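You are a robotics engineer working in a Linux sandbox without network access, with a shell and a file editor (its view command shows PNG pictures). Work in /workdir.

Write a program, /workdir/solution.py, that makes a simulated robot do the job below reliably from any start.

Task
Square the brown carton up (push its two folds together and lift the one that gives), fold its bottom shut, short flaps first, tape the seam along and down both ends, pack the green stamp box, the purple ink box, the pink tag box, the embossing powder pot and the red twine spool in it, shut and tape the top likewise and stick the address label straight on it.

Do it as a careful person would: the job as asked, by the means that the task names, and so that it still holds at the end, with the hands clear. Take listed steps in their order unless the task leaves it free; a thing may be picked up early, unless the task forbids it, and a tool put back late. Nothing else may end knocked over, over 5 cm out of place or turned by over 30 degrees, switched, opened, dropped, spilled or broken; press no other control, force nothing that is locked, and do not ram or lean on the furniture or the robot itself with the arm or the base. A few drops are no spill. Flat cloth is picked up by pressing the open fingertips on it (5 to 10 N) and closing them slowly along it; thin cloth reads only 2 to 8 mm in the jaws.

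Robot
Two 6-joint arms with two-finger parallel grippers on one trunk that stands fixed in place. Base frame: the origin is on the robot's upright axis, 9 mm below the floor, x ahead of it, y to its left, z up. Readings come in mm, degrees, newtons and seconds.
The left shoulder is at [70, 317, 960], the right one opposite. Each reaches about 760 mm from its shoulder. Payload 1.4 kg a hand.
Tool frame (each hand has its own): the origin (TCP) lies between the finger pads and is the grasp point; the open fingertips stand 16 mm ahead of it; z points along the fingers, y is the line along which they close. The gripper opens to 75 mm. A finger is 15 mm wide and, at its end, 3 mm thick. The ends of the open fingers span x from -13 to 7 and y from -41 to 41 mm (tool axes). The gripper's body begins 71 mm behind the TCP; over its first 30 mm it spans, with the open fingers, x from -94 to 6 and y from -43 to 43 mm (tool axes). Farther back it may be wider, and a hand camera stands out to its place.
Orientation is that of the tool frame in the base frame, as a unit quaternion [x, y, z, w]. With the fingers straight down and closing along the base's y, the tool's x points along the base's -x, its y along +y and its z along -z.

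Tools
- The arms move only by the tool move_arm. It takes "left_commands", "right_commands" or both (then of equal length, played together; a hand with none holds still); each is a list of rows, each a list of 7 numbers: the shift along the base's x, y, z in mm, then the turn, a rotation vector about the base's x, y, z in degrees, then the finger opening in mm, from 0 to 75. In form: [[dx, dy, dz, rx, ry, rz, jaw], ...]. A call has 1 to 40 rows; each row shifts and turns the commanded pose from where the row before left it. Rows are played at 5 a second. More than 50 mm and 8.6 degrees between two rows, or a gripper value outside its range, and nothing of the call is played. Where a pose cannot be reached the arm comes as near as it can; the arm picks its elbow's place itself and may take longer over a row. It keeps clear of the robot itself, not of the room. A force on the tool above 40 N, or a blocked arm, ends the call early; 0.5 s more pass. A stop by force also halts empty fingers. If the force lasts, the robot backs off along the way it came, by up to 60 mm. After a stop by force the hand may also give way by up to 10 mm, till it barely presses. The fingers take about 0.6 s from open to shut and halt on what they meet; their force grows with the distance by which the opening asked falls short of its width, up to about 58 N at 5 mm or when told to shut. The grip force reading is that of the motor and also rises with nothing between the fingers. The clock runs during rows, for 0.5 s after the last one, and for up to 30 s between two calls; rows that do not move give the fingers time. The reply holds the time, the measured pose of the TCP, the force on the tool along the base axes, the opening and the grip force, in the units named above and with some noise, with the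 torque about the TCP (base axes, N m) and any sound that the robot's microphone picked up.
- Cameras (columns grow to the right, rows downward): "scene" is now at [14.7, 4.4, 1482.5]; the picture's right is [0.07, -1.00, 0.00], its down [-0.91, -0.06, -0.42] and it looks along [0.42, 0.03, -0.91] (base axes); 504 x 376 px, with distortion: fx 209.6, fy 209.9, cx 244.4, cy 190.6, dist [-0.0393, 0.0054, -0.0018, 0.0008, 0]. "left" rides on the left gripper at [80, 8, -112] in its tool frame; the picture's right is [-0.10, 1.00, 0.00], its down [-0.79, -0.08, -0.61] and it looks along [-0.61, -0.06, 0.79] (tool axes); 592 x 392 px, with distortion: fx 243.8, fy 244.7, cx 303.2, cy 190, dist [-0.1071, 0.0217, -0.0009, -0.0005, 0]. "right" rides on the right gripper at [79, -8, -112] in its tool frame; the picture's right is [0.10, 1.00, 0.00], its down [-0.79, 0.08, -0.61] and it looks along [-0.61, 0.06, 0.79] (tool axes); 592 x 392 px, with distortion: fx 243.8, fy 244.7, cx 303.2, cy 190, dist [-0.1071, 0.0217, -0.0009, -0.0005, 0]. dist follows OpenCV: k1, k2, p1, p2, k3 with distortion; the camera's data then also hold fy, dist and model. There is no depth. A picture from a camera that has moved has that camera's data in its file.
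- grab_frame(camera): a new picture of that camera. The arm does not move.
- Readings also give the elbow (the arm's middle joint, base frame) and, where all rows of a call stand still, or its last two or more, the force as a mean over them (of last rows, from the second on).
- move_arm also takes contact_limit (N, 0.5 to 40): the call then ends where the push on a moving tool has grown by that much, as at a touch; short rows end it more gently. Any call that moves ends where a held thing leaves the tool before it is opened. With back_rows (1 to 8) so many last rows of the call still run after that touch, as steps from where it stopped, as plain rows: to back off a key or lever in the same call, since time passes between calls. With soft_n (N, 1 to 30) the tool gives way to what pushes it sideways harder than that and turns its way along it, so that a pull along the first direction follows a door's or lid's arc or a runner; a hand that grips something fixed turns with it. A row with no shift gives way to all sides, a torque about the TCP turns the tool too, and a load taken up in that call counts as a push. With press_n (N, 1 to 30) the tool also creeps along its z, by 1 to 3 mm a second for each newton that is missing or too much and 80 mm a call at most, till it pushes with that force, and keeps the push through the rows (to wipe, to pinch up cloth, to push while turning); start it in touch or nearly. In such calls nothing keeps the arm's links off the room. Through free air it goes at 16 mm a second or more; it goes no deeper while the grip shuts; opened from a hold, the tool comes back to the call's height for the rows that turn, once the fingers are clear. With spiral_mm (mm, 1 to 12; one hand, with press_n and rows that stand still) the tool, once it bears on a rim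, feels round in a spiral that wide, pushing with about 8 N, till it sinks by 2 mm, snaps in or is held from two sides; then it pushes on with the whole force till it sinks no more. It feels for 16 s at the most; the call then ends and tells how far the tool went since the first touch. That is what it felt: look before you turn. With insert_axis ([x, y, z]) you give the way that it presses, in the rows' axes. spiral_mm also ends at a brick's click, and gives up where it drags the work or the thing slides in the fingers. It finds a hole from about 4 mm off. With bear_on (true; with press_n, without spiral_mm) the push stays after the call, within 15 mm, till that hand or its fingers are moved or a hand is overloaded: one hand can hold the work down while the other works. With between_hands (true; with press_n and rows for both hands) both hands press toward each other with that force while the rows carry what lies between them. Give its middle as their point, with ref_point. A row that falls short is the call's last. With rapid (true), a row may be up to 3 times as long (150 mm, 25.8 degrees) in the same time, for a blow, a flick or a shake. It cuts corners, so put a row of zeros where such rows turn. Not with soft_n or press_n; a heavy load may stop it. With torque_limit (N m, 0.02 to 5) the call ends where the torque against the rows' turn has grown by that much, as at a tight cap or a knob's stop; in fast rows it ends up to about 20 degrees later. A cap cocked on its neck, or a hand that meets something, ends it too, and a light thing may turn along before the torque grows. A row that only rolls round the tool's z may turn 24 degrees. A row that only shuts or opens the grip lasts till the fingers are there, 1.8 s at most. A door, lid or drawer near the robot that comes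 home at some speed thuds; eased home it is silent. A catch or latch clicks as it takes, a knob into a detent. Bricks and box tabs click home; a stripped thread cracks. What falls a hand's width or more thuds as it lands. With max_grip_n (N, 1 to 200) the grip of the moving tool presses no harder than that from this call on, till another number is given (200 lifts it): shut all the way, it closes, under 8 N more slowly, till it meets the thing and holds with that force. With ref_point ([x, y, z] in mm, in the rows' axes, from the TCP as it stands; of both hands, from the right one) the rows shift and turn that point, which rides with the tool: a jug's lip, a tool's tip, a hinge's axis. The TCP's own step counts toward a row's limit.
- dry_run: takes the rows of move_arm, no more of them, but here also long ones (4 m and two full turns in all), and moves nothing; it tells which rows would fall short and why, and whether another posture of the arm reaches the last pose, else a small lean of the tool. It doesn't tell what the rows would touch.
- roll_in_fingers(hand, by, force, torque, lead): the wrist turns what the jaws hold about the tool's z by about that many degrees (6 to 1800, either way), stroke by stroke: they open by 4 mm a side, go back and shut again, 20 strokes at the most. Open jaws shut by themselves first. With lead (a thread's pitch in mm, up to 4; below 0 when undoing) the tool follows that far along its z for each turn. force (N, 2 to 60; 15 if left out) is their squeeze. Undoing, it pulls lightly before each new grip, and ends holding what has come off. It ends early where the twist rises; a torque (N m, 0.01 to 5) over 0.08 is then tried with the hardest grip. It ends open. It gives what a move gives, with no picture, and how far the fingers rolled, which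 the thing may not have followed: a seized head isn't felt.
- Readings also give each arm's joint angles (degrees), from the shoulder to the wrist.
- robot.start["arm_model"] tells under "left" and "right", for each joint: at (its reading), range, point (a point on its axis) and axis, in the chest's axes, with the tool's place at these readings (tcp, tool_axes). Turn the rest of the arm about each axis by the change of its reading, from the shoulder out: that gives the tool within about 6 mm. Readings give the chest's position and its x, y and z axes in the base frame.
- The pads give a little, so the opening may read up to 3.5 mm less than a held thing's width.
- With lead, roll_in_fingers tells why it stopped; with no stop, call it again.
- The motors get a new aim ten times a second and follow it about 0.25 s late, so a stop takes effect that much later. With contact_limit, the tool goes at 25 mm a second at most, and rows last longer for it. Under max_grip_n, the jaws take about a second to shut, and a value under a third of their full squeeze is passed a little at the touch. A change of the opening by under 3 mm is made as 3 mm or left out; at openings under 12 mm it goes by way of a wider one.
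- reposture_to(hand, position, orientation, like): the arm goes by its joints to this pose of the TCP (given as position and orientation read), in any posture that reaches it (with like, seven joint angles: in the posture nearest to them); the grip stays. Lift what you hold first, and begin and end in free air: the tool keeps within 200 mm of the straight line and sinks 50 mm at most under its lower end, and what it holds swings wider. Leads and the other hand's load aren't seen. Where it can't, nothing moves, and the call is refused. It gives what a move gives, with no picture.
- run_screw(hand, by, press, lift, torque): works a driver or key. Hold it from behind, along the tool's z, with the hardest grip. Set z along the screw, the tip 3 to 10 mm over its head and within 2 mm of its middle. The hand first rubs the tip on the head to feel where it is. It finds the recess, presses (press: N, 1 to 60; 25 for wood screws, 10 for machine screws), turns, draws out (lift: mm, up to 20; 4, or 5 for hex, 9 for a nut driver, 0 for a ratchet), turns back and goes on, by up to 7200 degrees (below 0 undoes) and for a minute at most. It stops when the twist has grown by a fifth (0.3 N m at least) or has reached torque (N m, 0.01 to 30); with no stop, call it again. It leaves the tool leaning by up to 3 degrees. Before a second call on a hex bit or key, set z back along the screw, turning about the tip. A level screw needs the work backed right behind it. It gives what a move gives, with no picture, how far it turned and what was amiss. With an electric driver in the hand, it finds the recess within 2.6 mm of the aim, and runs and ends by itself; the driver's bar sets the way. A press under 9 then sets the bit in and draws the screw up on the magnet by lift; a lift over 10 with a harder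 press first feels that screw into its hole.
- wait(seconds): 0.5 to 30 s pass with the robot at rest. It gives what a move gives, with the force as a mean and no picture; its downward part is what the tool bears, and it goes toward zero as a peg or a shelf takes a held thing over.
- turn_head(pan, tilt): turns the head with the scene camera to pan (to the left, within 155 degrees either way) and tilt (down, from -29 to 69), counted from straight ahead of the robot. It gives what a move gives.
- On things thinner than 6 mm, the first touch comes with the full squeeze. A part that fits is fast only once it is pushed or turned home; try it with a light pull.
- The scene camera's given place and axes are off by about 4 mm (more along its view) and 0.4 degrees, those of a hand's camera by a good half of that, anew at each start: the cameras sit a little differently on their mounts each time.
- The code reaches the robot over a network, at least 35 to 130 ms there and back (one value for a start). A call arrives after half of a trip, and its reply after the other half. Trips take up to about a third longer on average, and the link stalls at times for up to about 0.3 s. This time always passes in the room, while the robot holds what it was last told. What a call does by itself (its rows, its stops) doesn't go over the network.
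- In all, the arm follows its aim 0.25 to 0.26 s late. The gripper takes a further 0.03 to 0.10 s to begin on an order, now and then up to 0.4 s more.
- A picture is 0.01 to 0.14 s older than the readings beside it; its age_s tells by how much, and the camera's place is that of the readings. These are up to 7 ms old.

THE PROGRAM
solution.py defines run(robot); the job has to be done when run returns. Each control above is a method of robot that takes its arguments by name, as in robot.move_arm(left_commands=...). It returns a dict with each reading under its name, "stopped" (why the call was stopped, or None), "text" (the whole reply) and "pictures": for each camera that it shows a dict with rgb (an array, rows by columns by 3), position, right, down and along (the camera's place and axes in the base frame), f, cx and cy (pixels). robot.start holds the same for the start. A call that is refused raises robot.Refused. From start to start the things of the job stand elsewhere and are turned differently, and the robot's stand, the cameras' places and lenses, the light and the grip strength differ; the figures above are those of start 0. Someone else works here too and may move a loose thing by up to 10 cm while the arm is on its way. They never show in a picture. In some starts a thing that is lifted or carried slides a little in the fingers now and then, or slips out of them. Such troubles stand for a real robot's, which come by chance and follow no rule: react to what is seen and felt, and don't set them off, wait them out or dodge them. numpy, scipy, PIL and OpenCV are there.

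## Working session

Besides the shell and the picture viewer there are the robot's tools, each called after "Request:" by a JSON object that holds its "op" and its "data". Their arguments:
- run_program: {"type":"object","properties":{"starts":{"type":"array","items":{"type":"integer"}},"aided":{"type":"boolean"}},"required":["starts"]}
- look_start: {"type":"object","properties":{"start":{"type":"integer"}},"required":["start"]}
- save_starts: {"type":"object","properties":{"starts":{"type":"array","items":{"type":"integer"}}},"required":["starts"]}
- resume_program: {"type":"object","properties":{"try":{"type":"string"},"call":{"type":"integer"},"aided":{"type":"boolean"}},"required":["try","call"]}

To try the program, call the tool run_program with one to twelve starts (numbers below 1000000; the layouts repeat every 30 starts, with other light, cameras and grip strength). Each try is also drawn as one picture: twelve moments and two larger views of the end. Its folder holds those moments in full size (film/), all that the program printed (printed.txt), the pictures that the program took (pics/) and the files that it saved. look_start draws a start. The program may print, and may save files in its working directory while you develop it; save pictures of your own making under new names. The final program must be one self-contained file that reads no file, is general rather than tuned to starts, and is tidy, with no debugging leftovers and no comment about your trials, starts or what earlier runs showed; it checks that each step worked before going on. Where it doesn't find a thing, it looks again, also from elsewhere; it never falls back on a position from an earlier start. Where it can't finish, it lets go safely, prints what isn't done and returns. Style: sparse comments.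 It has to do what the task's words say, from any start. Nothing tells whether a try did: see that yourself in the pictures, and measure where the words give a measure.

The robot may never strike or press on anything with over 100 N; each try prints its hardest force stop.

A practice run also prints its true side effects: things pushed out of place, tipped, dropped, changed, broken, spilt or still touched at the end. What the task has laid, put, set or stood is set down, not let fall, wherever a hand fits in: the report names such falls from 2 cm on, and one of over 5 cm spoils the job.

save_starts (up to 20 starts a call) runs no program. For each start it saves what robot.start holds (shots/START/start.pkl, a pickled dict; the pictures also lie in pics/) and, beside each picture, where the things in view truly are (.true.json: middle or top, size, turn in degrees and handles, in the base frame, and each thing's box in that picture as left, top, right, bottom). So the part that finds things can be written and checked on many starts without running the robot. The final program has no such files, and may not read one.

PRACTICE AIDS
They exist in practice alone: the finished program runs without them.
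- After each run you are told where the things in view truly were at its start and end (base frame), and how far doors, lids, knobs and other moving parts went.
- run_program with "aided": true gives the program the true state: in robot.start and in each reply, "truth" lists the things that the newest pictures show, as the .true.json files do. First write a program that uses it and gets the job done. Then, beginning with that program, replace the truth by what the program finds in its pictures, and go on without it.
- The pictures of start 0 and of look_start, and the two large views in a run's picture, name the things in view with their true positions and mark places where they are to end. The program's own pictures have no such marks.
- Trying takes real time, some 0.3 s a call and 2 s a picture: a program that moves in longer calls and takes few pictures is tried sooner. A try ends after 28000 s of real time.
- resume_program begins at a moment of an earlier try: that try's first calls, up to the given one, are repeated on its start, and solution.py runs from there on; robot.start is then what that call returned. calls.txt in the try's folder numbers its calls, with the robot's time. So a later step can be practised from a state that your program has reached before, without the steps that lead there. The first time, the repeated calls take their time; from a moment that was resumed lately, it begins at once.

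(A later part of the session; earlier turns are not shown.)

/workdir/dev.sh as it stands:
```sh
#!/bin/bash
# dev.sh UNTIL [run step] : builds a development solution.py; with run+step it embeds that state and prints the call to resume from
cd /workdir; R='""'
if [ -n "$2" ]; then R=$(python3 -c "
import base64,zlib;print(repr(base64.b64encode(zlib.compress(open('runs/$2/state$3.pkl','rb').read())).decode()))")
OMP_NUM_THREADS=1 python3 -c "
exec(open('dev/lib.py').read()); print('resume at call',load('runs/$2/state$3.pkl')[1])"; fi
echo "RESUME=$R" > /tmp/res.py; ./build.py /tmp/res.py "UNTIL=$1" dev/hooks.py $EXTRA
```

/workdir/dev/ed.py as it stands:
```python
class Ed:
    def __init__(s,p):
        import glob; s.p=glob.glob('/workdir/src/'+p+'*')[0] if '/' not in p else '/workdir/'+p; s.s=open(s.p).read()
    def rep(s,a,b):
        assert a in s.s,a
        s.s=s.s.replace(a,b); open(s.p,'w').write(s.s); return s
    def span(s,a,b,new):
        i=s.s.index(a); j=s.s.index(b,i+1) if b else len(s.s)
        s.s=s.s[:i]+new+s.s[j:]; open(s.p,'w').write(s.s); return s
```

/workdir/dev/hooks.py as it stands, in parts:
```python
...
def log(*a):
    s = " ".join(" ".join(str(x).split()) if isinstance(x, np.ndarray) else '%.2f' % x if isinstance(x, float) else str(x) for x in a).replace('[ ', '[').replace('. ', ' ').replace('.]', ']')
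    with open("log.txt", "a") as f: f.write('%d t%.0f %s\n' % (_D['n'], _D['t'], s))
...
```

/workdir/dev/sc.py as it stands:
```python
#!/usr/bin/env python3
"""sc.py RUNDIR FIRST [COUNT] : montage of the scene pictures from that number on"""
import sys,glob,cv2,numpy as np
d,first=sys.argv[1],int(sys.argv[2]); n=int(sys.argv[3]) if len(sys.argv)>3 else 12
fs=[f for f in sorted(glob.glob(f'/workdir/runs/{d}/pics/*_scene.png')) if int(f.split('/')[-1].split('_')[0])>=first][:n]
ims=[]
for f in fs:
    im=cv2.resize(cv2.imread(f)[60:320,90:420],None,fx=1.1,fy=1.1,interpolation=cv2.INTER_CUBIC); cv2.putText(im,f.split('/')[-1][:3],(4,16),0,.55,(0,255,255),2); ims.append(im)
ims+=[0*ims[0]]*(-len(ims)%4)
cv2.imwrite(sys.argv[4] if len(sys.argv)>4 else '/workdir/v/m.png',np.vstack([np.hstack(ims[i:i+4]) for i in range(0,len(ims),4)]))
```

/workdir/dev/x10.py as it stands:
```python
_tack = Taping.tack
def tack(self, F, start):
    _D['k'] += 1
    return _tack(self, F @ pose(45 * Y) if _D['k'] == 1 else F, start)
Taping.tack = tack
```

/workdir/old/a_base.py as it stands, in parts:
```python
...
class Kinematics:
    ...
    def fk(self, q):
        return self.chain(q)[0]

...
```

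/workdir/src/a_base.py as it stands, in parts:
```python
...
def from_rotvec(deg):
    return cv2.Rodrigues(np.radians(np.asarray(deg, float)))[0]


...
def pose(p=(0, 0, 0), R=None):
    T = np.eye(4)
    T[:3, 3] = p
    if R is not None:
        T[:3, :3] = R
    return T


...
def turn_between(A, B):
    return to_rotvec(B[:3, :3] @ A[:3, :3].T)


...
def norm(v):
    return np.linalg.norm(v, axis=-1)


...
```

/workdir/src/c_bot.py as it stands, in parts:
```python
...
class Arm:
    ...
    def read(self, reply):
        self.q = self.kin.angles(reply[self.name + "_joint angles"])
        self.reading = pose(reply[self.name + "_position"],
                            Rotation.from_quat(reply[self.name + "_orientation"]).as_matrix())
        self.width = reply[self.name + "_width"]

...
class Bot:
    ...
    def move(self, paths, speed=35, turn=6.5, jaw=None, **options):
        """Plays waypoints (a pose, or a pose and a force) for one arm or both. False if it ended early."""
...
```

```bash
cd /workdir && cat src/h_square.py
```

```text
# ---------------------------------------------------------------- handling the carton

FOLD = 180
FLAT_AREA = np.vstack([grid((-126, 126), range(-180, 181, 30), [0], [0]),
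                       grid(range(-100, 101, 25), (-180, 180), [0], [0]), grid([0], (-54, 54), [0], [126])])
FLAT_FOLDS = grid([0], (-FOLD, FOLD), [0], [0])
LEAN = 20
BENDING_FORCES = (6, 11.5, 11, 9, 7.3, 6, 4, 1.7, -0.8), (0, -0.5, -1.5, -2.3, -2.7, -4, -6, -10.5, -5.3)
FOLDING_BACK = (132, 7.5), (115, 3.8), (100, 2.5), (85, 1.2), (70, 0)
WRIST_PLAY = grid(range(-30, 21, 2), range(-20, 46, 5))


def lack(room, wanted):
    return np.maximum(wanted - room, 0) ** 2


def leaning(arm, y, z, lean=LEAN):
    """A fingertip at a fold, pointing down and inward; the fingers are a little apart."""
    return tip_at((0, y, z), rot(X, -arm.side * lean) @ DOWN, TIP + (3 - 5 * arm.side) * Y)


def slanted(az, pitch):
    """Fingers pointing along az and down by pitch, the camera under them."""
    return rot(Z, az) @ rot(Y, pitch - 90) @ DOWN


def level(arm, az, dip):
    """Fingers pointing along az and down by dip, one above the other, the camera on the arm's inner side."""
    return rot(Z, az) @ axes(rot(Y, dip) @ X, -arm.side * Y)


def folder(arm, angle, off=0, force=0):
    """The fingertips on the outside of a short flap, about the carton's rim."""
    s, c = sincos(angle)
    normal, r = unit((0, arm.side * c, max(s, 0))), 58 if angle > 0 else FLAP
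    p = vec(-6, arm.side * (104 - r * s), r * c + 55 - r) + (4 + off) * normal
    return tip_at(p, rot(X, -15 * arm.side) @ slanted(0, 74)), -force * normal


class Handling(Bench):
    def table_room(self, balls):
        """Millimetres between these balls and the other things, as seen from above."""
        posts = [Solid(s.pose, 0 * Z, 2 * s.half + 999 * Z, form=s.form)
                 for s in self.obstacles(self.carton) if s not in self.fixed]
        return clearance(balls, posts + self.fixed)

    @cached_property
    def station(self):
        """The work place: near both arms, with room to turn the carton; its x halves the angle between the arms."""
        spots = grid(range(380, 600, 5), range(-200, 360, 5), [self.table], [134])
        cost = lack(self.table_room(spots[:, None]), 25)
        cost += lack(self.depth(spots), 125) + lack(spots[:, 0], 440)
        x, y, _, _ = spots[(cost + norm(spots[:, :2] - (455, 15)) ** 2 / 100).argmin()]
        return frame(x, y, self.table, np.mean([arm.bearing((x, y)) for arm in self.arms]))

    def best_place(self, poses, yaw, price=lambda F: 0):
        """The frame near the station in which the arms best reach these poses, given about the carton's rim."""
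        steps = grid(range(-60, 100, 12), range(-96, 100, 12), [0], range(-20, 21, 4))
        F = frame(*(steps + (*self.station[:2, 3], self.carton.rim, yaw)).T)
        cost = price(F) + norm(steps / (20, 20, 1, 5)) ** 2 + lack(self.depth(F[:, :3, 3]), 115) + lack(F[:, 0, 3], 435)
        cost += lack(self.table_room(carried(F, grid([0], [0], [-100], [134]))), 15)
        for arm, T in poses:
            q, margin = arm.kin.solve(F @ T)
            room = arm.room(q, self.obstacles(self.carton), jaw=0)
            cost += lack(margin, 12) + lack(room, 20) / 4 + 3 * lack(room, 6)
        log("  place", cost.min(), steps[cost.argmin()])
        return F[cost.argmin()]

    def across(self):
        """The carton's frame with y along its length and x away from the robot."""
        F = frame(*self.carton.values[:2], self.table, self.carton.values[3] + 90)
        return F if F[:3, 0] @ self.station[:3, 0] > 0 else turned(F, 180)

    def slide_at(self, F):
        """How far the left fold is to travel while the carton opens."""
        return np.clip(75 - dot(self.station[:3, 3] - F[..., :3, 3], F[..., :3, 1]), 0, 130)

    def lay_out(self):
        """Drags the flat carton to where both hands have room at its folds."""
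        def frames(places):
            return frame(places[..., 0], places[..., 1], self.table, places[..., 2])

        def room(places):
            F = frames(places)
            return np.minimum(self.table_room(carried(F, FLAT_AREA)), self.depth(F[..., :3, 3]) - 55)

        solids, (x, y, _) = self.obstacles(self.carton), self.station[:3, 3]
        for tolerance in range(10, 130, 15):
            here = vec(*self.carton.values[:2], wrap(self.carton.values[3] + 90))
            places = np.vstack([here, grid(x + np.arange(-90, 70, 15), y + np.arange(-140, 210, 7), range(-28, 37, 4))])
            F, wanted = frames(places), vec([4], [12])
            tube = F[:, :3, 3] + (75 - self.slide_at(F))[:, None] * F[:, :3, 1]
            cost = (norm(tube - self.station[:3, 3]) / 20) ** 2 + ((places[:, 2] - heading(self.station)) / 7) ** 2
            cost = cost + lack(room(places), wanted) + lack(self.depth(carried(F, FLAT_FOLDS)).min(-1) - 40, wanted)
            for arm in self.arms:
                q, margin = arm.kin.solve(F @ leaning(arm, arm.side * (FOLD + 9), 5))
                cost += 2 * lack(arm.room(q, solids, jaw=8 - 8 * arm.side), wanted) + lack(2 * margin, wanted + 4)
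                cost += lack((tube + 110 * arm.side * F[:, :3, 1])[:, 0] - 365, wanted)
            best = cost[1].argmin()
            if cost[0, 0] < cost[0, best] + tolerance:
                return
            path = detour(here, places[best], lambda places: [room(places)], vec(30, 30, 8), 16)[0]
            self.drag(frames(path[:1 + math.ceil(20 / (1 + abs(path[-1, 2] - here[2]) // 55))]))
        raise Failed("the flat carton does not slide into place")

    def drag(self, path):
        def press(arm, F, up=0):
            p = apply(F, arm.side * spot + (11 + up) * Z)
            return tip_at(p, slanted(arm.bearing(p), 78))

        def stroke(arm):
            poses = [press(arm, F) for F in path]
            pulls = [2.5 * unit(apply(B, TIP) - apply(A, TIP) + 1e-3) for A, B in zip(poses, poses[1:])]
            return [(T, pull - 6 * Z) for T, pull in zip(poses[:1] + poses + poses[-1:], [0] + pulls + [pulls[-1], 0])]

        flat = self.carton
        spot = rot(Z, heading(self.station) - heading(path[len(path) // 2])) @ (92 * Y)
        self.approach(flat, lambda: {arm: press(arm, turned(flat.frame, 90), 60) for arm in self.arms})
        if norm(flat.values[:2] - path[0][:2, 3]) < 12:
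            self.both(lambda arm: [press(arm, path[0])], speed=15)
            self.both(stroke, speed=10)
            self.both(lambda arm: [press(arm, path[-1]), press(arm, path[-1], 90)], speed=20)
            flat.values[:4] = *path[-1][:3, 3], heading(path[-1]) - 90
            self.find(flat)

    def fold_at(self, arm):
        """Where this arm's fingertip meets its fold, along the carton and above the table."""
        s, c = sincos(self.carton.skew)
        return arm.side * (105 + 77 * s), 2.5 if arm is self.left else 1.2 + 150 * c

    def span(self):
        return norm(self.left.tip - self.right.tip)

    def crack(self, jaw, squeeze):
        """Pushes the folds together with the right one held up; False if a fingertip misses its fold."""
        def at(arm, out, up, push=0, down=0):
            y, z = self.fold_at(arm)
            F = self.across()
            force = -push * arm.side * F[:3, 1] - down * Z
            return F @ leaning(arm, y + arm.side * out, z + up + error.get(arm, 0)), force

        (left, right), error, flat = self.arms, {}, self.carton is self.flat
        self.approach(self.carton, lambda: {arm: at(arm, 12, 55)[0] for arm in self.arms}, jaw=20)
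        left.jaw, right.jaw, weight = 4, jaw, {left: 2.5, right: 2.5 * flat}
        self.both(lambda arm: [at(arm, 8, 10)] * 2, speed=15)
        self.settle(left, right, times=1)
        self.both(lambda arm: [at(arm, 8, 0, 0, weight[arm])] * 2, speed=5)
        error = {arm: arm.tip[2] - apply(arm.goal, TIP)[2] for arm in self.arms if weight[arm]}
        if max(error.values()) > 5.5:
            return False
        self.both(lambda arm: [at(arm, 0, 0, push, weight[arm]) for push in (1, 3, 5, 7)], speed=4)
        least = norm(np.subtract(*map(self.fold_at, self.arms))) - 3
        log("  touch", *error.values(), self.span() - least - 3, left.width, right.width)
        if self.span() > least and self.carton.skew > 80:
            pushes, lift = (7, squeeze, squeeze, squeeze, squeeze, 11), max(23 - self.fold_at(right)[1], 4)
            self.move({left: [at(left, 0, 0, push, 2.5 - push / 16) for push in pushes],
                       right: [at(right, 0, lift, push, push / 13 - 0.6) for push in pushes]}, 5)
            log("  squeezed", right.tip[2] - self.table, self.span() - least - 3, left.width, right.width)
        return self.span() > least

    def bend(self):
        """Lifts the right fold on past square, so that the creases set. Returns where the left fold ends."""
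        def shift(angle):
            return slide * np.clip((angle - 36) / 54, 0, 1)

        def hands(angle):
            (s, c), fold = sincos(angle), y - shift(angle)
            push = vec(0, *(np.interp(angle, (2, 8, 20, 36, 50, 75, 90, 100, 140), force) for force in BENDING_FORCES))
            brace = vec(0, -push[1] - min(shift(angle) / 2, 2.5), -2.5)
            lean = np.interp(angle, (20, 50, 90, 140), (LEAN, 35, 35, 25))
            return {left: (F @ leaning(left, fold, 2, np.interp(angle, (25, 88), (LEAN, 33))), F[:3, :3] @ brace),
                    right: (F @ leaning(right, fold - 212 - 150 * c, 3 + 150 * s, lean), F[:3, :3] @ push)}

        def play(first, last, *arms, pace=3):
            angles = np.linspace(first, last, 2 + round(abs(last - first) / pace))
            done = self.move({arm: [hands(angle)[arm] for angle in angles] for arm in arms})
            log("  bend", last, apply(inv(F), left.tip), apply(inv(F), right.tip), span - self.span())
            return done

        def opening():
            return math.degrees(math.asin(np.clip((right.tip[2] - self.table) / 150, 0.15, 0.98)))

        (left, right), F, span = self.arms, self.across(), self.span()
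        start = opening()
        y, slide, gives = apply(inv(F), left.tip)[1] - 2, self.slide_at(F) * (start < 40), True
        if start < 20:
            gives, start = play(start, 36, left, right) and 8 < span - self.span() < 50, 36
        for pace in 3, 1.5, 1:
            done = play(start, 90 if gives else 2, left, right, pace=pace)
            if done or left.tip[2] > self.table + 12:
                break
            start = opening()
            y = apply(inv(F), left.tip)[1] - 2 + shift(start)
        risen = done and right.tip[2] > self.table + 140
        y, slide = apply(inv(F), left.tip)[1] - 2, 0
        if risen:
            self.go(left, *[F @ leaning(left, y + out, up, 33)
                            for out, up in ((6, 5), (15, 40), (85, 150), (130, 220))], speed=25)
            play(92, 149, right)
            self.go(right, right.pose, shifted(right.pose, 50 * Z), speed=4)
            self.go(right, shifted(right.goal, 70 * (Z - F[:3, 1])), speed=15)
        else:
            self.back_off(F)
        return y

    def back_off(self, F):
        self.both(lambda arm: [(arm.pose, arm.force / 2), arm.pose, shifted(arm.pose, 8 * arm.side * F[:3, 1] + 2 * Z)],
                  speed=5)
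        self.both(lambda arm: [shifted(arm.goal, 6 * arm.side * F[:3, 1] + 60 * Z),
                               F @ leaning(arm, 260 * arm.side, 200)], speed=20)

    def recognise(self, *guesses):
        """Takes the carton to be as in the first guess that fits the pictures well, or else as in the best."""
        views = self.look()
        best = next((guess for guess in guesses if guess.fit(views, 60, 25) and guess.score > 0.6), None)
        self.things[0] = best or self.search(*guesses)
        if self.carton.skew > 86:
            self.flat.values, self.things[0] = self.carton.values[:4], self.flat

    def square(self):
        for jaw, squeeze in (16, 19), (13, 20), (16, 22), (19, 22), (16, 25), (13, 25), (16, 28):
            if self.carton.skew > 68:
                self.lay_out()
            if self.crack(jaw, squeeze):
                y = self.bend()
            else:
                y = apply(inv(self.across()), self.left.tip)[1]
                self.back_off(self.across())
            F = self.across()
            middles = {skew: y - 3 - HALF_LENGTH - HALF_WIDTH * sincos(skew)[0] for skew in (3, 25, 50, 68, 80)}
            guesses = [Carton((*apply(F, middle * Y), heading(F) - 90, skew)) for skew, middle in middles.items()]
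            self.things[0] = guesses[0]
            self.recognise(*guesses, self.flat)
            if self.carton.skew < 8:
                return
        raise Failed("the carton does not open")

    def wrist(self, arm, F, half, up=0):
        """The best pose, and its cost, for fingertips on an upright wall half a span to the arm's side of a frame.

        They grip only while the fingers are nearly level; the hand rolls as the frame tilts."""
        inward = -arm.side * F[:3, 1]
        p = F[:3, 3] - half * inward + up * Z
        square_on = -arm.side * wrap(azimuth(inward) - arm.bearing(p))
        natural = np.interp(square_on, (-10, 55, 125), (12, 38, 74)), azimuth((F[2, 2], -F[2, 0]))
        swing, twist = (WRIST_PLAY + natural).T
        T = frame(*p, arm.bearing(p) - arm.side * swing) @ pose(R=level(arm, 0, 13))
        T = T @ frame(0, 0, 0, -arm.side * twist) @ pose(-TIP)
        q, margin = arm.kin.solve(T)
        room = arm.room(q, self.obstacles(self.carton), jaw=0)
        lacks = lack(margin, 10) + lack(room, 12) + lack(60 - abs(square_on - swing), 0)
        best = (lacks + norm(WRIST_PLAY / (5, 8)) ** 2).argmin()
        return T[best], lacks[best]

    def clamp(self, half, path_of, force=5):
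        """Presses a fingertip on each of two opposite walls and carries the point between them through some frames."""
        def at(arm, F, push=0, out=0, up=0):
            return self.wrist(arm, F, half + BOARD + out, up)[0], -push * arm.side * F[:3, 1]

        def hover():
            F = path_of()[0]
            return {arm: at(arm, F, 0, 32, 25)[0] for arm in self.arms}

        self.approach(self.carton, hover, "scene")
        first, *_, last = path = path_of()
        self.both(lambda arm: [at(arm, first, 0, 14)], speed=18)
        self.both(lambda arm: [at(arm, first, push) for push in (0, 1.5, 3, force)], speed=5)
        self.both(lambda arm: [at(arm, F, force) for F in path], speed=11, turn=3.2)
        log("  clamp", *[apply(inv(last), arm.tip) for arm in self.arms])
        self.both(lambda arm: [at(arm, last, push) for push in (force, 3, 1.5, 0)]
                  + [at(arm, last, 0, 20), at(arm, last, 0, 32, 25)], speed=12)

    def roll(self, grip, edge, beyond, lying, bottom_shut):
        """Tips the carton over its far edge, so that its middle ends that far beyond the edge; True if it went over."""
        def path():
            for ahead in range(0, 120, 15):
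                self.planned = self.station @ pose(ahead * X)
                A, B = self.across() @ pose(edge * X), self.planned @ pose(-beyond * X)
                frames = [blend(A, B, min(a / drawn_back, 1), 0 * X) @ swung(a) for a in range(0, 91, 5)]
                on_table = self.depth(apply(B, grid([0], (-HALF_LENGTH, HALF_LENGTH), [0]))).min() > 22
                if on_table and all(self.wrist(arm, F, HALF_LENGTH + BOARD)[1] < 50
                                    for F in frames[4::2] for arm in self.arms):
                    break
            return frames

        def swung(angle):
            pull, lift, twist = (np.interp(angle, (0, top - 35, top + 5, 90), course)
                                 for course in ((0, 0, 0, 14), (0, 4, 12, 7), (0, 0, 60, 20)))
            return pose(rot(Y, angle) @ lever + (pull, 0, lift), rot(Y, twist))

        lever = vec(grip[0] - edge, 0, grip[1])
        top = azimuth((lever[2], -lever[0]))
        drawn_back = top + 8 if lying else top - 12
        self.clamp(HALF_LENGTH, path, 6.5 if bottom_shut else 5)
        rolled = [Carton((*self.planned[:3, 3], heading(self.station) + 90, skew), lying, bottom_shut)
                  for skew in ([0] if bottom_shut else [0, -15, -28])]
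        self.carton.values[:3] = apply(self.planned, (grip[1] - beyond - grip[0]) * X)
        self.recognise(*rolled, self.carton)
        return self.carton in rolled

    def stand_up(self):
        if self.carton.lying and self.carton.skew > 9:
            self.square()
        if self.carton.lying and not self.roll((-35, 83), 125, 78, lying=False, bottom_shut=False):
            raise Failed("the carton does not tip onto its flaps")
        if self.carton.skew < -11:
            self.square_again()

    def square_again(self):
        """Squeezes the standing carton along its longer diagonal, past square, so that the creases set anew."""
        def at(arm, skew, push=0, out=0, up=0):
            F = self.rim_frame() @ pose(-30 * Z)
            wall = F @ pose(arm.side * HALF_LENGTH * Y, rot(Z, skew)) @ pose(-50 * arm.side * X)
            return self.wrist(arm, wall, BOARD + out, up)[0], push * unit((F - wall)[:3, 3])

        self.face_robot()
        self.approach(self.carton, lambda: {arm: at(arm, self.carton.skew, 0, 32, 25)[0] for arm in self.arms}, "scene")
        stages = np.linspace((self.carton.skew, 0), (42, 5), 14)
        self.both(lambda arm: [at(arm, stages[0, 0], 0, 14)], speed=18)
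        self.both(lambda arm: [at(arm, *stage) for stage in stages], speed=6)
        log("  again", self.span())
        self.both(lambda arm: [at(arm, *stage) for stage in np.linspace(stages[-1], (-10, 0), 10)], speed=10)
        self.both(lambda arm: [at(arm, -10, 0, 32, 25)], speed=12)
        self.recognise(Carton((*self.carton.values[:4], -4), lying=False), self.carton)
        if self.carton.skew < -13:
            raise Failed("the carton does not stay square")
        self.face_robot()

    def faces(self, seam, place, slack):
        return norm(self.carton.values[:2] - place[:2]) < slack[0] and abs(seam - self.carton.values[3]) < slack[1]

    def face(self, seam, place=None, slack=(10, 3.5)):
        """Turns and slides the standing carton till its seam has this heading and its middle this place."""
        def path():
            now = carton.values[3]
            left = seam - now
            start = wrap(now - heading(self.station) + np.clip(left, -90, 90) / 2, 90) - np.clip(left, -90, 90) / 2
            start = start if abs(start) <= 57 else wrap(start, 90)
            self.planned = np.clip(start + left, -52, 52) - start
            A = frame(*carton.values[:2], carton.rim - 24, heading(self.station) + start)
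            B = frame(*place[:2], carton.rim - 24, heading(A) + self.planned)
            return [A] + [shifted(blend(A, B, s), 3 * Z) for s in np.linspace(0, 1, 9)] + [B]

        carton, place = self.carton, self.station[:3, 3] if place is None else place
        for _ in range(7):
            if self.faces(seam, place, slack):
                return
            on_ends = abs(wrap(heading(path()[0]) - carton.values[3], 180)) > 45
            self.clamp(HALF_LENGTH if on_ends else HALF_WIDTH, path)
            carton.values[:4] = *place[:2], self.table, carton.values[3] + self.planned
            self.find(carton, "scene")
        raise Failed("the carton does not turn into place")

    def rim_frame(self):
        F = self.across()
        F[2, 3] = self.carton.rim
        return F

    def flap_toward(self, way):
        return round((azimuth(way) - self.carton.values[3]) / 90) % 4

    def spread_long_flaps(self):
        """Bends them outward a little; one that leans inward bars the short flaps' way."""
        def at(arm, out, up=0, force=0):
            F = self.rim_frame()
            T = tip_at((-arm.side * out, 0, 54 + up), slanted(7 - 75 * arm.side, 50))
            return F @ T, -force * arm.side * F[:3, 0]

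        self.approach(self.carton, lambda: {arm: at(arm, 54, 50)[0] for arm in self.arms}, "scene")
        self.both(lambda arm: [at(arm, 54), at(arm, 66), at(arm, 84, 0, 5.5), at(arm, 84, 0, 5.5)], speed=12)
        log("  spread", *[apply(inv(self.rim_frame()), arm.tip) for arm in self.arms])
        self.both(lambda arm: [at(arm, 66), at(arm, 66, 70)], speed=12)
        self.carton.flaps[1::2] = -3
        self.park()
        self.find(self.carton, loose=range(4))
        self.face_robot()

    def fold_short_flaps(self):
        def at(*stage):
            F, (T, force) = self.rim_frame(), folder(*stage)
            return F @ T, F[:3, :3] @ force

        def now(arm):
            return self.carton.flaps[self.flap_toward(arm.side * self.station[:3, 1])]

        def stroke(arm, first, last):
            return [at(arm, a, 0, np.interp(a, (now(arm), now(arm) + 45, 132), (0, 4, 7.5)))
                    for a in np.maximum(np.linspace(first, last, 10), now(arm))]

        barred = self.carton.flaps[1::2].max() > 2.5
        for _ in range(4):
            if barred:
                self.spread_long_flaps()
            self.approach(self.carton, lambda: {arm: at(arm, now(arm), 35)[0] for arm in self.arms}, "scene")
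            self.both(lambda arm: [at(arm, now(arm), 8)] + stroke(arm, now(arm), 42), speed=14)
            log("  short", *[apply(inv(self.rim_frame()), arm.tip) for arm in self.arms], self.span())
            barred = self.span() > 185
            if not barred:
                self.both(lambda arm: stroke(arm, 51, 132) + [at(arm, a, 0, f) for a, f in FOLDING_BACK], speed=14)
            self.both(lambda arm: [arm.pose, shifted(arm.pose, 80 * Z + 60 * arm.side * self.station[:3, 1])], speed=25)
            self.carton.flaps[::2] = 0 if barred else 67
            self.find(self.carton, loose=range(4))
            if self.carton.flaps[::2].min() > 57:
                return
        raise Failed("the short flaps do not stay folded")

    def face_robot(self):
        yaw = self.carton.values[3]
        self.face(yaw + wrap(heading(self.station) + 90 - yaw, 180), slack=(25, 8))

    def fold_long_flap(self, far):
        """Presses the flap's corner down with the right hand's flank."""
        def at(angle, up=0, force=0):
            s, c = sincos(angle)
            r = np.interp(angle, (50, 90), (76, 70))
            p = (76 - r * s, -105, r * c + 9 + up) if far else (r * s - 88, -105, r * c + 11 + up)
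            return F @ tip_at(p, level(right, 70, 12), right.point), -force * Z

        right, F = self.right, self.rim_frame()
        i = self.flap_toward(F[:3, 0] * (1 if far else -1))
        now, right.point = self.carton.flaps[i], TIP - (22 if far else 30) * Z
        self.reach({right: at(now, 30)[0]}, 0)
        self.go(right, at(now, 8), at(now), at(now, 0, 10),
                *[at(a, 0, np.interp(a, (0, 12, 25, 42, 70), (11, 15, 15, 11.5, 6.5)))
                  for a in np.linspace(now, 90, 18)], speed=10)
        down = right.tip[2] < self.carton.rim + 35
        log("  long", apply(inv(F), right.tip))
        self.go(right, *[at(a, 4) for a in np.linspace(90, 30, 8)], at(20, 35), speed=15)
        right.point, self.carton.flaps[i] = TIP, 42 if down else now

    def fold_flaps(self):
        def holder(z):
            F, (s, _) = self.rim_frame(), sincos(carton.flaps)
            gap = FLAP / 2 * (s[2] - s[0]) * carton.frame[:3, 0]
            return shifted(F @ tip_at((-28, 0, z), slanted(0, 72)), gap)

        def hover():
            return {left: holder(110), right: self.rim_frame() @ tip_at((60, -170, 125), level(right, 70, 12))}

        (left, right), carton = self.arms, self.carton
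        self.fold_short_flaps()
        for _ in range(4):
            self.face_robot()
            far = self.flap_toward(self.station[:3, 0])
            if carton.flaps[far] < 32:
                self.approach(carton, hover)
                self.go(left, holder(45), speed=20, jaw=75)
                self.settle(left)
                self.go(left, (holder(-8), -3 * Z), speed=10)
                log("  holder", apply(inv(self.rim_frame()), left.tip))
                self.fold_long_flap(True)
                self.go(left, holder(110), shifted(holder(130), 150 * self.station[:3, 1]), speed=18)
                self.find(carton, loose=range(4))
            if carton.flaps[far] >= 32:
                self.fold_long_flap(False)
                self.find(carton, loose=range(4))
            if carton.flaps[1::2].min() >= 32:
                return
        raise Failed("the long flaps do not stay folded")
```

```bash
cd /workdir && python3 dev/sc.py 092_start156 513 20
```

```text
(no output)
```

View /workdir/v/m.png

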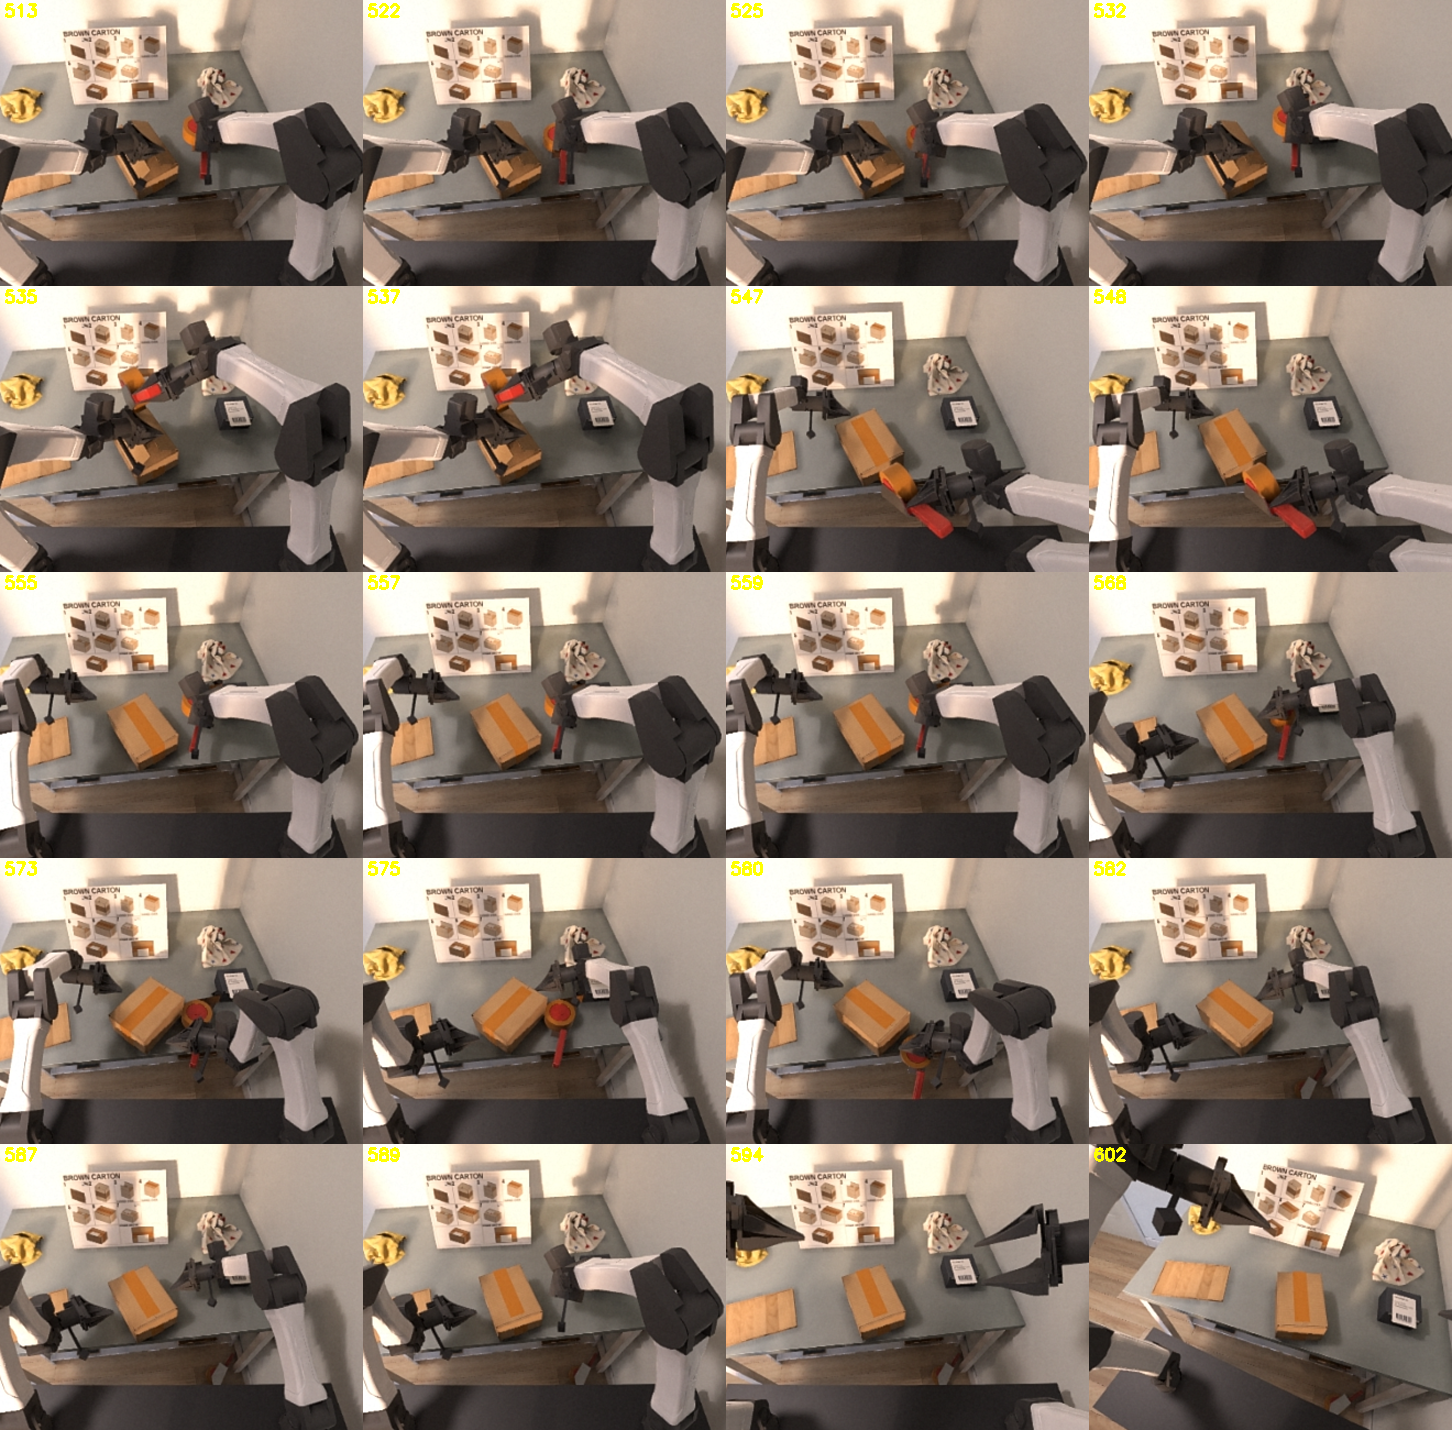

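```bash
cd /workdir && cat src/c_bot.py
```

```text
# ---------------------------------------------------------------- motion

STIFFNESS = np.radians(vec(80, 80, 80, 10, 10, 10))
NO_FORCE = np.zeros(3)
FRICTION = vec(0.12, 0.3, 0.28, 0.25, 0.25, 0.22)
FLEX = vec(0.03, 0.035, 0.025, 0.31, 0.7, 0.3)
BACKLASH = -vec(0.12, 0.02, 0, 0.01, 0.02, 0.01)


def detour(start, end, rooms, spread, wanted):
    """A short path that keeps each kind of room as wanted, or as much as its ends allow; and what it lacks of that."""
    s = np.linspace(0, 1, 21)
    bends = np.array([np.interp(s, (0, 0.25, 0.75, 1), shape) for shape in ((0, 1, 0, 0), (0, 0, 1, 0))]).T
    line = start + s[:, None] * (end - start)
    direct = np.array(rooms(line[None]))
    need = np.minimum(wanted, np.minimum(direct[..., :1] + 2 * wanted * s, direct[..., -1:] + 2 * wanted * (1 - s)))
    best, lack, random = np.zeros((2, len(start))), need - direct, np.random.default_rng(0)
    for scale in (1, 1, 0.6, 0.4, 0.25, 0.15) if lack.max() > 0.15 * wanted else ():
        tries = best + scale * np.linspace(0, 1.3, 90)[:, None, None] * random.normal(0, spread, (90,) + best.shape)
        paths = line + bends @ tries
        lacks = np.maximum(need - rooms(paths), 0).max(0)
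        i = (dot(lacks, lacks) + 20 * norm(np.diff(paths, axis=1) / spread).sum(1)).argmin()
        best, lack = tries[i], lacks[i]
    return line + bends @ best, lack.max()


def as_balls(points, radius=0):
    return np.pad(points, ((0, 0), (0, 1)), constant_values=radius)


def apart(balls, others):
    a, b = balls[..., :3], np.swapaxes(others[..., :3], -1, -2)
    squared = dot(a, a)[..., None] + (b * b).sum(-2)[..., None, :] - 2 * a @ b
    return (np.sqrt(abs(squared)) - balls[..., 3:] - others[..., None, :, 3]).min((-1, -2))


def clearance(balls, solids):
    return np.min([solid.gap(balls).min(-1) for solid in solids], 0, initial=np.inf)


class Arm:
    """The joints are springs: a force is made by aiming beyond the pose wanted."""

    def __init__(self, start, name):
        self.name, self.side = name, 1 if name == "left" else -1
        self.kin, self.told = Kinematics(start, name), Kinematics(start, name)
        self.offset, self.trim, self.sense = np.zeros((3, 6))
        self.mount = np.eye(4)
        self.jaw = np.clip(start[name + "_width"], 0, 75)
        self.release()
        self.read(start)
        self.camera = inv(self.reading) @ camera_pose(start["pictures"][name])
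        self.resync()

    def release(self):
        self.point, self.load, self.thing, self.held = TIP, (TIP, 0), None, None

    def hold(self, thing, grasp, point=None, load=(TIP, 0)):
        """The grasp, the working point and the weight's place are given in the thing's frame."""
        back, corners = inv(grasp), thing.corners[::1 + len(thing.corners) // 36]
        self.thing, self.grasp, self.hold_as = thing, grasp, partial(self.hold, thing, point=point, load=load)
        self.point, self.load = TIP if point is None else apply(back, point), (apply(back, load[0]), load[1])
        self.held = carried(back, as_balls(corners, 4))

    def read(self, reply):
        self.q = self.kin.angles(reply[self.name + "_joint angles"])
        self.reading = pose(reply[self.name + "_position"],
                            Rotation.from_quat(reply[self.name + "_orientation"]).as_matrix())
        self.width = reply[self.name + "_width"]

    def resync(self):
        self.force = NO_FORCE
        self.sent, self.goal = self.reading, self.pose
        self.track = self.kin.solve(self.goal)[0]

    def effort(self, q, force):
        return self.kin.torque(q, self.point, force) + self.kin.torque(q, self.load[0], self.load[1] * Z)

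    def misreading(self, q, effort, sense):
        return self.offset + BACKLASH * sense - FLEX * (self.kin.weight(q) + effort)

    @property
    def pose(self):
        true = self.q + self.misreading(self.q, self.effort(self.q, self.force), self.sense)
        return self.kin.fk(true) @ inv(self.told.fk(self.q)) @ self.reading

    @property
    def tip(self):
        return apply(self.pose, self.point)

    def bearing(self, p):
        return azimuth(np.asarray(p)[:2] - self.kin.base[:2])

    def balls(self, bare=False):
        return self.kin.balls(self.kin.solve(self.pose)[0], self.width, None if bare else self.held)

    def mirrored(self, q):
        return vec(*q) * (-self.side, 1, 1, 1, -self.side, -self.side)

    def room(self, q, solids=(), other=None, jaw=None, bare=False):
        """Millimetres between the arm in these postures and the robot itself, the solids or the other arm's balls."""
        jaw = self.jaw if jaw is None else jaw
        aimed = self.told.balls(q - self.offset, jaw)
        balls = self.kin.balls(q, jaw, None if bare else self.held)[..., 6:, :]
        own = np.minimum(apart(aimed[..., 14:, :], aimed[..., :5, :]), clearance(aimed[..., 6:, :], ROBOT_BODY)) - 10
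        room = np.minimum(own, clearance(balls, solids))
        return room if other is None else np.minimum(room, apart(balls, other) - 10)

    def command(self, T, force):
        """The pose to send so that the tool comes to rest at T, pushing with this force."""
        kin = self.kin
        q = kin.solve(kin.nearest(T, self.point))[0]
        self.sense = np.clip(self.sense + (q - self.track) / 0.15, -1, 1)
        self.track = q
        effort = self.effort(q, force)
        aim = q - self.misreading(q, effort, self.sense) + effort / STIFFNESS + FRICTION * self.sense + self.trim
        low = np.maximum(kin.low + 0.5, (-180, -180, 20, -180, -180, -180))
        return self.told.fk(np.clip(aim, low, kin.high - 0.5))


class Bot:
    def __init__(self, robot):
        self.robot = robot
        self.arms = self.left, self.right = Arm(robot.start, "left"), Arm(robot.start, "right")
        self.mount = np.eye(4)
        self.heard = ""

    def call(self, name, **arguments):
        try:
            reply = getattr(self.robot, name)(**arguments)
        except self.robot.Refused as refusal:
            raise Failed(f"{name} was refused: {refusal}")
        if "left_position" in reply:
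            for arm in self.arms:
                arm.read(reply)
        self.heard += str(reply.get("heard", ""))
        for arm in self.arms:
            gone = f"({arm.name} hand): the held thing left" in str(reply.get("stopped"))
            if arm.thing and (gone or arm.width < min(np.ptp(arm.thing.corners, axis=0).min() - 2, 8)):
                raise self.lose(arm)
        return reply

    def lose(self, arm):
        thing = arm.thing
        thing.values[:2], thing.lost = (arm.pose @ inv(arm.grasp))[:2, 3], True
        arm.release()
        for arm in self.arms:
            arm.resync()
        return Failed(f"the {thing.name} slipped out of the fingers")

    def move(self, paths, speed=35, turn=6.5, jaw=None, **options):
        """Plays waypoints (a pose, or a pose and a force) for one arm or both. False if it ended early."""
        length = max(map(len, paths.values()))
        ways = {}
        for arm, path in paths.items():
            way = [(arm.goal, arm.force)] + [w if isinstance(w, tuple) else (w, NO_FORCE) for w in path]
            ways[arm] = way + way[-1:] * (length + 1 - len(way))
            arm.jaw = arm.jaw if jaw is None else jaw
        rows = []
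        for i in range(length):
            legs = {arm: way[i] + way[i + 1] for arm, way in ways.items()}
            n = math.ceil(max(max(norm(B[:3, 3] - A[:3, 3]) / speed, norm(turn_between(A, B)) / turn,
                                  norm(g - f) / 2.5, 1) for A, f, B, g in legs.values()) - 0.01)
            for s in np.arange(1, n + 1) / n:
                for arm, (A, f, B, g) in legs.items():
                    arm.goal, arm.force = blend(A, B, s, arm.point), f + s * (g - f)
                rows += self.rows_to({arm: arm.command(arm.goal, arm.force) for arm in legs})
        for i in range(0, len(rows), 40):
            reply = self.call("move_arm", **options,
                              **{arm.name + "_commands": [row[arm] for row in rows[i:i + 40]] for arm in paths})
            if reply["stopped"] or "as far as the arm can" in reply["text"] or "would meet" in reply["text"]:
                for arm in paths:
                    arm.resync()
                return False
        return True

    @staticmethod
    def rows_to(commands):
        steps = {arm: np.r_[T[:3, 3] - arm.sent[:3, 3], turn_between(arm.sent, T)] for arm, T in commands.items()}
        n = math.ceil(max(max(norm(step[:3]) / 49, norm(step[3:]) / 8.5, 0.5) for step in steps.values()))
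        for arm, T in commands.items():
            arm.sent = T
        return [{arm: [*map(float, step / n), float(arm.jaw)] for arm, step in steps.items()}] * n

    def go(self, arm, *path, **options):
        return self.move({arm: path}, **options)

    def both(self, path_of, **options):
        return self.move({arm: path_of(arm) for arm in self.arms}, **options)

    def grip(self, arm, jaw, **options):
        self.go(arm, *[(arm.goal, arm.force)] * 2, jaw=jaw, **options)
        return arm.width

    def settle(self, *arms, times=2):
        """Takes out what friction and load leave between the goal and the pose reached."""
        for _ in range(times):
            for arm in arms:
                miss = arm.track - arm.kin.solve(arm.pose)[0]
                beyond = miss * arm.sense < 0
                arm.trim = arm.trim + np.where(beyond, miss - np.clip(miss, -FRICTION, FRICTION), miss)
                arm.sense = np.where(beyond & (abs(miss) > 0.12), np.sign(miss), arm.sense)
            self.move({arm: [arm.goal] for arm in arms})

    def travel(self, goals, fences, solids, jaw=None, haste=1):
        """Moves one arm or both to free poses, by the joints and around what is in the way."""
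        def rooms(q):
            limits = np.minimum(np.minimum(q - arm.kin.low, arm.kin.high - q).min(-1), q[..., 2] - 28)
            balls = arm.kin.balls(q, arm.jaw, arm.held)[..., 6:, :]
            return arm.room(q, (), other), clearance(balls, fences), clearance(balls, solids or fences), 10 * limits

        plans = []
        for order in itertools.permutations(goals):
            paths, worst = {}, 0
            other = next((arm.balls() for arm in self.arms if arm not in goals), None)
            for arm in order:
                end = arm.kin.solve(arm.kin.nearest(goals[arm], arm.point))[0]
                paths[arm], lack = detour(arm.track, end, rooms, vec(10, 14, 18, 18, 14, 20), 25)
                other, worst = arm.kin.balls(paths[arm], arm.jaw, arm.held), max(worst, lack)
            plans.append((worst, paths))
            if worst < 8:
                break
        worst, paths = min(plans, key=lambda plan: plan[0])
        if worst > 24:
            raise Failed("there is no free way for the arm")
        ways = {arm: arm.kin.fk(path) for arm, path in paths.items()}
        rows = np.max([[max(norm(B[:3, 3] - A[:3, 3]) / 42, norm(turn_between(A, B)) / 7.5, 1e-3)
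                        for A, B in zip(way, way[1:])] for way in ways.values()], 0)
        pace = np.r_[0.4, np.ones(int(rows.sum())), 0.5, 0.2]
        stops = np.interp(pace.cumsum() / pace.sum(), np.r_[0, rows.cumsum() / rows.sum()], range(21))
        for arm in paths:
            arm.trim = 0 * arm.trim
        return self.move({arm: list(arm.kin.fk(np.array([np.interp(stops, range(21), q) for q in path.T]).T))
                          for arm, path in paths.items()}, 49 * haste, 8.5 * haste, jaw)
```

```bash
cd /workdir; echo; grep -l -E "would meet|as far as" runs/0[6-9]*/log.txt | wc -l; ls runs/0[6-9]*/log.txt | wc -l; grep -E "would meet|as far as" runs/0{73,74,75,76,84,85,86,88}*/log.txt | cut -c1-260 | head -30
```

```text
8
98
runs/075_start56/log.txt:236 t452   !! {'right hand out of reach, approached as far as the arm can': "row 1 (row 1: the arm can't take that pose from this posture; short by 0.0 mm and 5.0 degrees)"}
```

```bash
cd /workdir && grep -n -A3 "^def turn_between" src/a_base.py && python3 - <<'EOF'
exec(open('/workdir/dev/ed.py').read())
Ed('c_').rep('''    def effort(self, q, force):''','''    def anchor(self):
        """A wide miss in free air shows that the robot's commanded pose has parted from the one sent."""
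        shift, turn = (self.pose - self.goal)[:3, 3], turn_between(self.goal, self.pose)
        log("  miss", self.name, norm(shift), norm(turn))
        if norm(shift) > 8 or norm(turn) > 2.5:
            self.sent = pose(self.sent[:3, 3] + shift, from_rotvec(turn) @ self.sent[:3, :3])

    def effort(self, q, force):''').rep('''        return self.move({arm: list(arm.kin.fk(np.array([np.interp(stops, range(21), q) for q in path.T]).T))
                          for arm, path in paths.items()}, 49 * haste, 8.5 * haste, jaw)
''','''        arrived = self.move({arm: list(arm.kin.fk(np.array([np.interp(stops, range(21), q) for q in path.T]).T))
                             for arm, path in paths.items()}, 49 * haste, 8.5 * haste, jaw)
        for arm in paths if arrived else ():
            arm.anchor()
        return arrived
''')
EOF
EXTRA=dev/x10.py ./dev.sh 9 088_start156 8
```

```text
105:def turn_between(A, B):
106-    return to_rotvec(B[:3, :3] @ A[:3, :3].T)
107-
108-
resume at call 423
```

Request:
{"op": "resume_program", "data": {"try": "088_start156", "call": 423, "aided": true}}

```text
start 156: the program ran to its end; ended at 1109 s after 187 calls; force stops 0; side effects: none; picture: runs/093_start156/film.png
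truly, at the start (base frame, mm): green stamp box middle [484.0, 424.0, 753.0], turned -162.0 degrees; brown carton inside top [472.0, 220.0, 810.0], turned -86.0 degrees; purple ink box middle [457.0, 507.0, 751.0], turned -162.0 degrees; pink tag box middle [428.0, 593.0, 749.0], turned -162.0 degrees; embossing powder pot middle [393.0, 438.0, 757.0], turned -162.0 degrees; red twine spool middle [363.0, 528.0, 758.0], turned -162.0 degrees; address label middle [579.0, -264.0, 807.0], turned -85.0 degrees; brown carton back bottom flap middle [438.0, 67.0, 743.0], turned to 0.0 degrees (shut 90.0, open 0.0); brown carton right bottom flap middle [444.0, 38.0, 736.0], turned to -0.0 degrees (shut 90.0, open 0.0); brown carton back wall middle [527.0, 74.0, 743.0], turned to 178.0 degrees (shut 90.0, open 0.0); brown carton front bottom flap middle [428.0, 217.0, 734.0], turned to 0.0 degrees (shut 90.0, open 0.0); brown carton left bottom flap middle [430.0, 247.0, 740.0], turned to 0.0 degrees (shut 90.0, open 0.0); order goods board middle [421.0, 500.0, 737.0], turned -162.0 degrees; red tape gun middle [535.0, -114.0, 761.0], turned 1.0 degrees; brown carton left wall middle [514.0, 253.0, 740.0], turned to 2.0 degrees (shut 90.0, open 0.0); brown carton back top flap middle [615.0, 80.0, 743.0], turned to 0.0 degrees (shut 90.0, open 0.0)
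truly, at the end (base frame, mm): brown carton middle [495.0, 15.0, 784.0], turned -146.0 degrees; address label middle [471.0, 48.0, 837.0], turned -56.0 degrees; brown carton back top flap middle [429.0, 110.0, 835.0], turned to 90.0 degrees (shut 90.0, open 0.0)
truly, parts that move: brown carton back bottom flap turns from 90 (shut) to 0 (open) degrees: 0 at the start, 0 to 90 on the way, 89.9 at the end; brown carton right bottom flap turns from 90 (shut) to 0 (open) degrees: -0 at the start, -0 to 89.7 on the way, 89.7 at the end; brown carton back wall turns from 90 (shut) to 0 (open) degrees: 178 at the start, 90.3 to 178 on the way, 90.3 at the end; brown carton front bottom flap turns from 90 (shut) to 0 (open) degrees: 0 at the start, 0 to 90 on the way, 89.9 at the end; brown carton left bottom flap turns from 90 (shut) to 0 (open) degrees: 0 at the start, 0 to 0 on the way, 0 at the end; brown carton left wall turns from 90 (shut) to 0 (open) degrees: 2 at the start, 2 to 89.7 on the way, 89.7 at the end; brown carton back top flap turns from 90 (shut) to 0 (open) degrees: 0 at the start, 0 to 90.3 on the way, 90 at the end; brown carton front top flap turns from 90 (shut) to 0 (open) degrees: 44.9 at the start, 44.6 to 90.3 on the way, 90.1 at the end
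reached 10 610 1108.6
```

```bash
cd /workdir && grep -E "miss|clamp|tack|TROUBLE|tape gun" runs/093_start156/log.txt | cut -c1-120 | paste - - | column -t -s$'\t' | cut -c1-220
```

```text
bash: column: command not found
```

```bash
cd /workdir && grep -E "miss|clamp|tack|TROUBLE|tape gun" runs/093_start156/log.txt | cut -c1-100 | sed 's/ t[0-9]* */ /' | paste - - - 
```

```text
424 miss left 5.42 0.70	424 miss right 4.59 0.35	428 clamp [-0.8 115.2 -1.2] [3.8 -107.1 -0.7]
431 miss left 3.68 0.38	431 miss right 3.81 0.35	435 clamp [2.8 81.5 -2.5] [0.1 -75.7 -4.1]
438 miss right 4.03 0.91	440 fit tape gun ok 0.62 [449.2 -125.8 758.3 2.3] d [5.9 5 -0.4 0.9] [([446.0, -127.0, 761.0]	448 miss right 4.62 0.66
448 miss left 4.09 0.26	456 tack [90.1 -8.9 5 ] 	460 tack [83.9 4.3 7.7] 
464 tack [77.9 21.5 9.4] 	467 miss right 31.38 8.81	475 TROUBLE the tape does not take on the seam
476 miss right 7.47 1.06	478 fit tape gun ok 0.61 [446 -130.3 759.7 2.8] d [2.7 0.5 1 1.4] [([445.0, -133.0, 761.0], 3	486 miss right 9.59 1.91
486 miss left 3.76 0.28	494 tack [77.6 -9.4 10.8] rip	498 miss left 2.81 0.63
498 miss right 2.49 0.80	506 miss right 4.58 1.99	510 miss right 4.39 1.99
519 miss left 1.82 0.43	519 miss right 4.81 1.55	523 clamp [-2.1 84.1 -1.7] [8.2 -77.1 -1 ]
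526 miss left 3.45 0.14	526 miss right 5.07 1.74	530 clamp [-0.7 113.9 -3.9] [1.3 -108.9 1.9]
533 miss left 2.12 0.50	533 miss right 6.39 1.71	537 clamp [2.3 80.9 -2 ] [-2.2 -75.9 -1.2]
540 miss right 3.46 1.51	542 fit tape gun ok 0.61 [441.9 -130.5 758.9 3.5] d [-1.4 0.3 0.3 2.1] [([441.0, -133.0, 761.	550 miss right 1.79 0.38
550 miss left 1.14 0.39	557 tack [-83.2 0.3 8.8] rip, rip	560 miss left 3.21 0.19
560 miss right 3.44 0.62	568 miss right 3.57 1.47	572 miss right 3.63 1.44
581 miss right 3.36 1.51	590 miss right 4.61 1.20	590 miss left 4.85 0.34
607 miss left 3.99 0.47	607 miss right 6.11 1.75	
```

```bash
cd /workdir && sed -i 's/if norm(shift) > 8 or norm(turn) > 2.5:/if norm(shift) > 10 or norm(turn) > 3:/' src/c_bot.py && ./dev.sh 9
```

```text
(no output)
```

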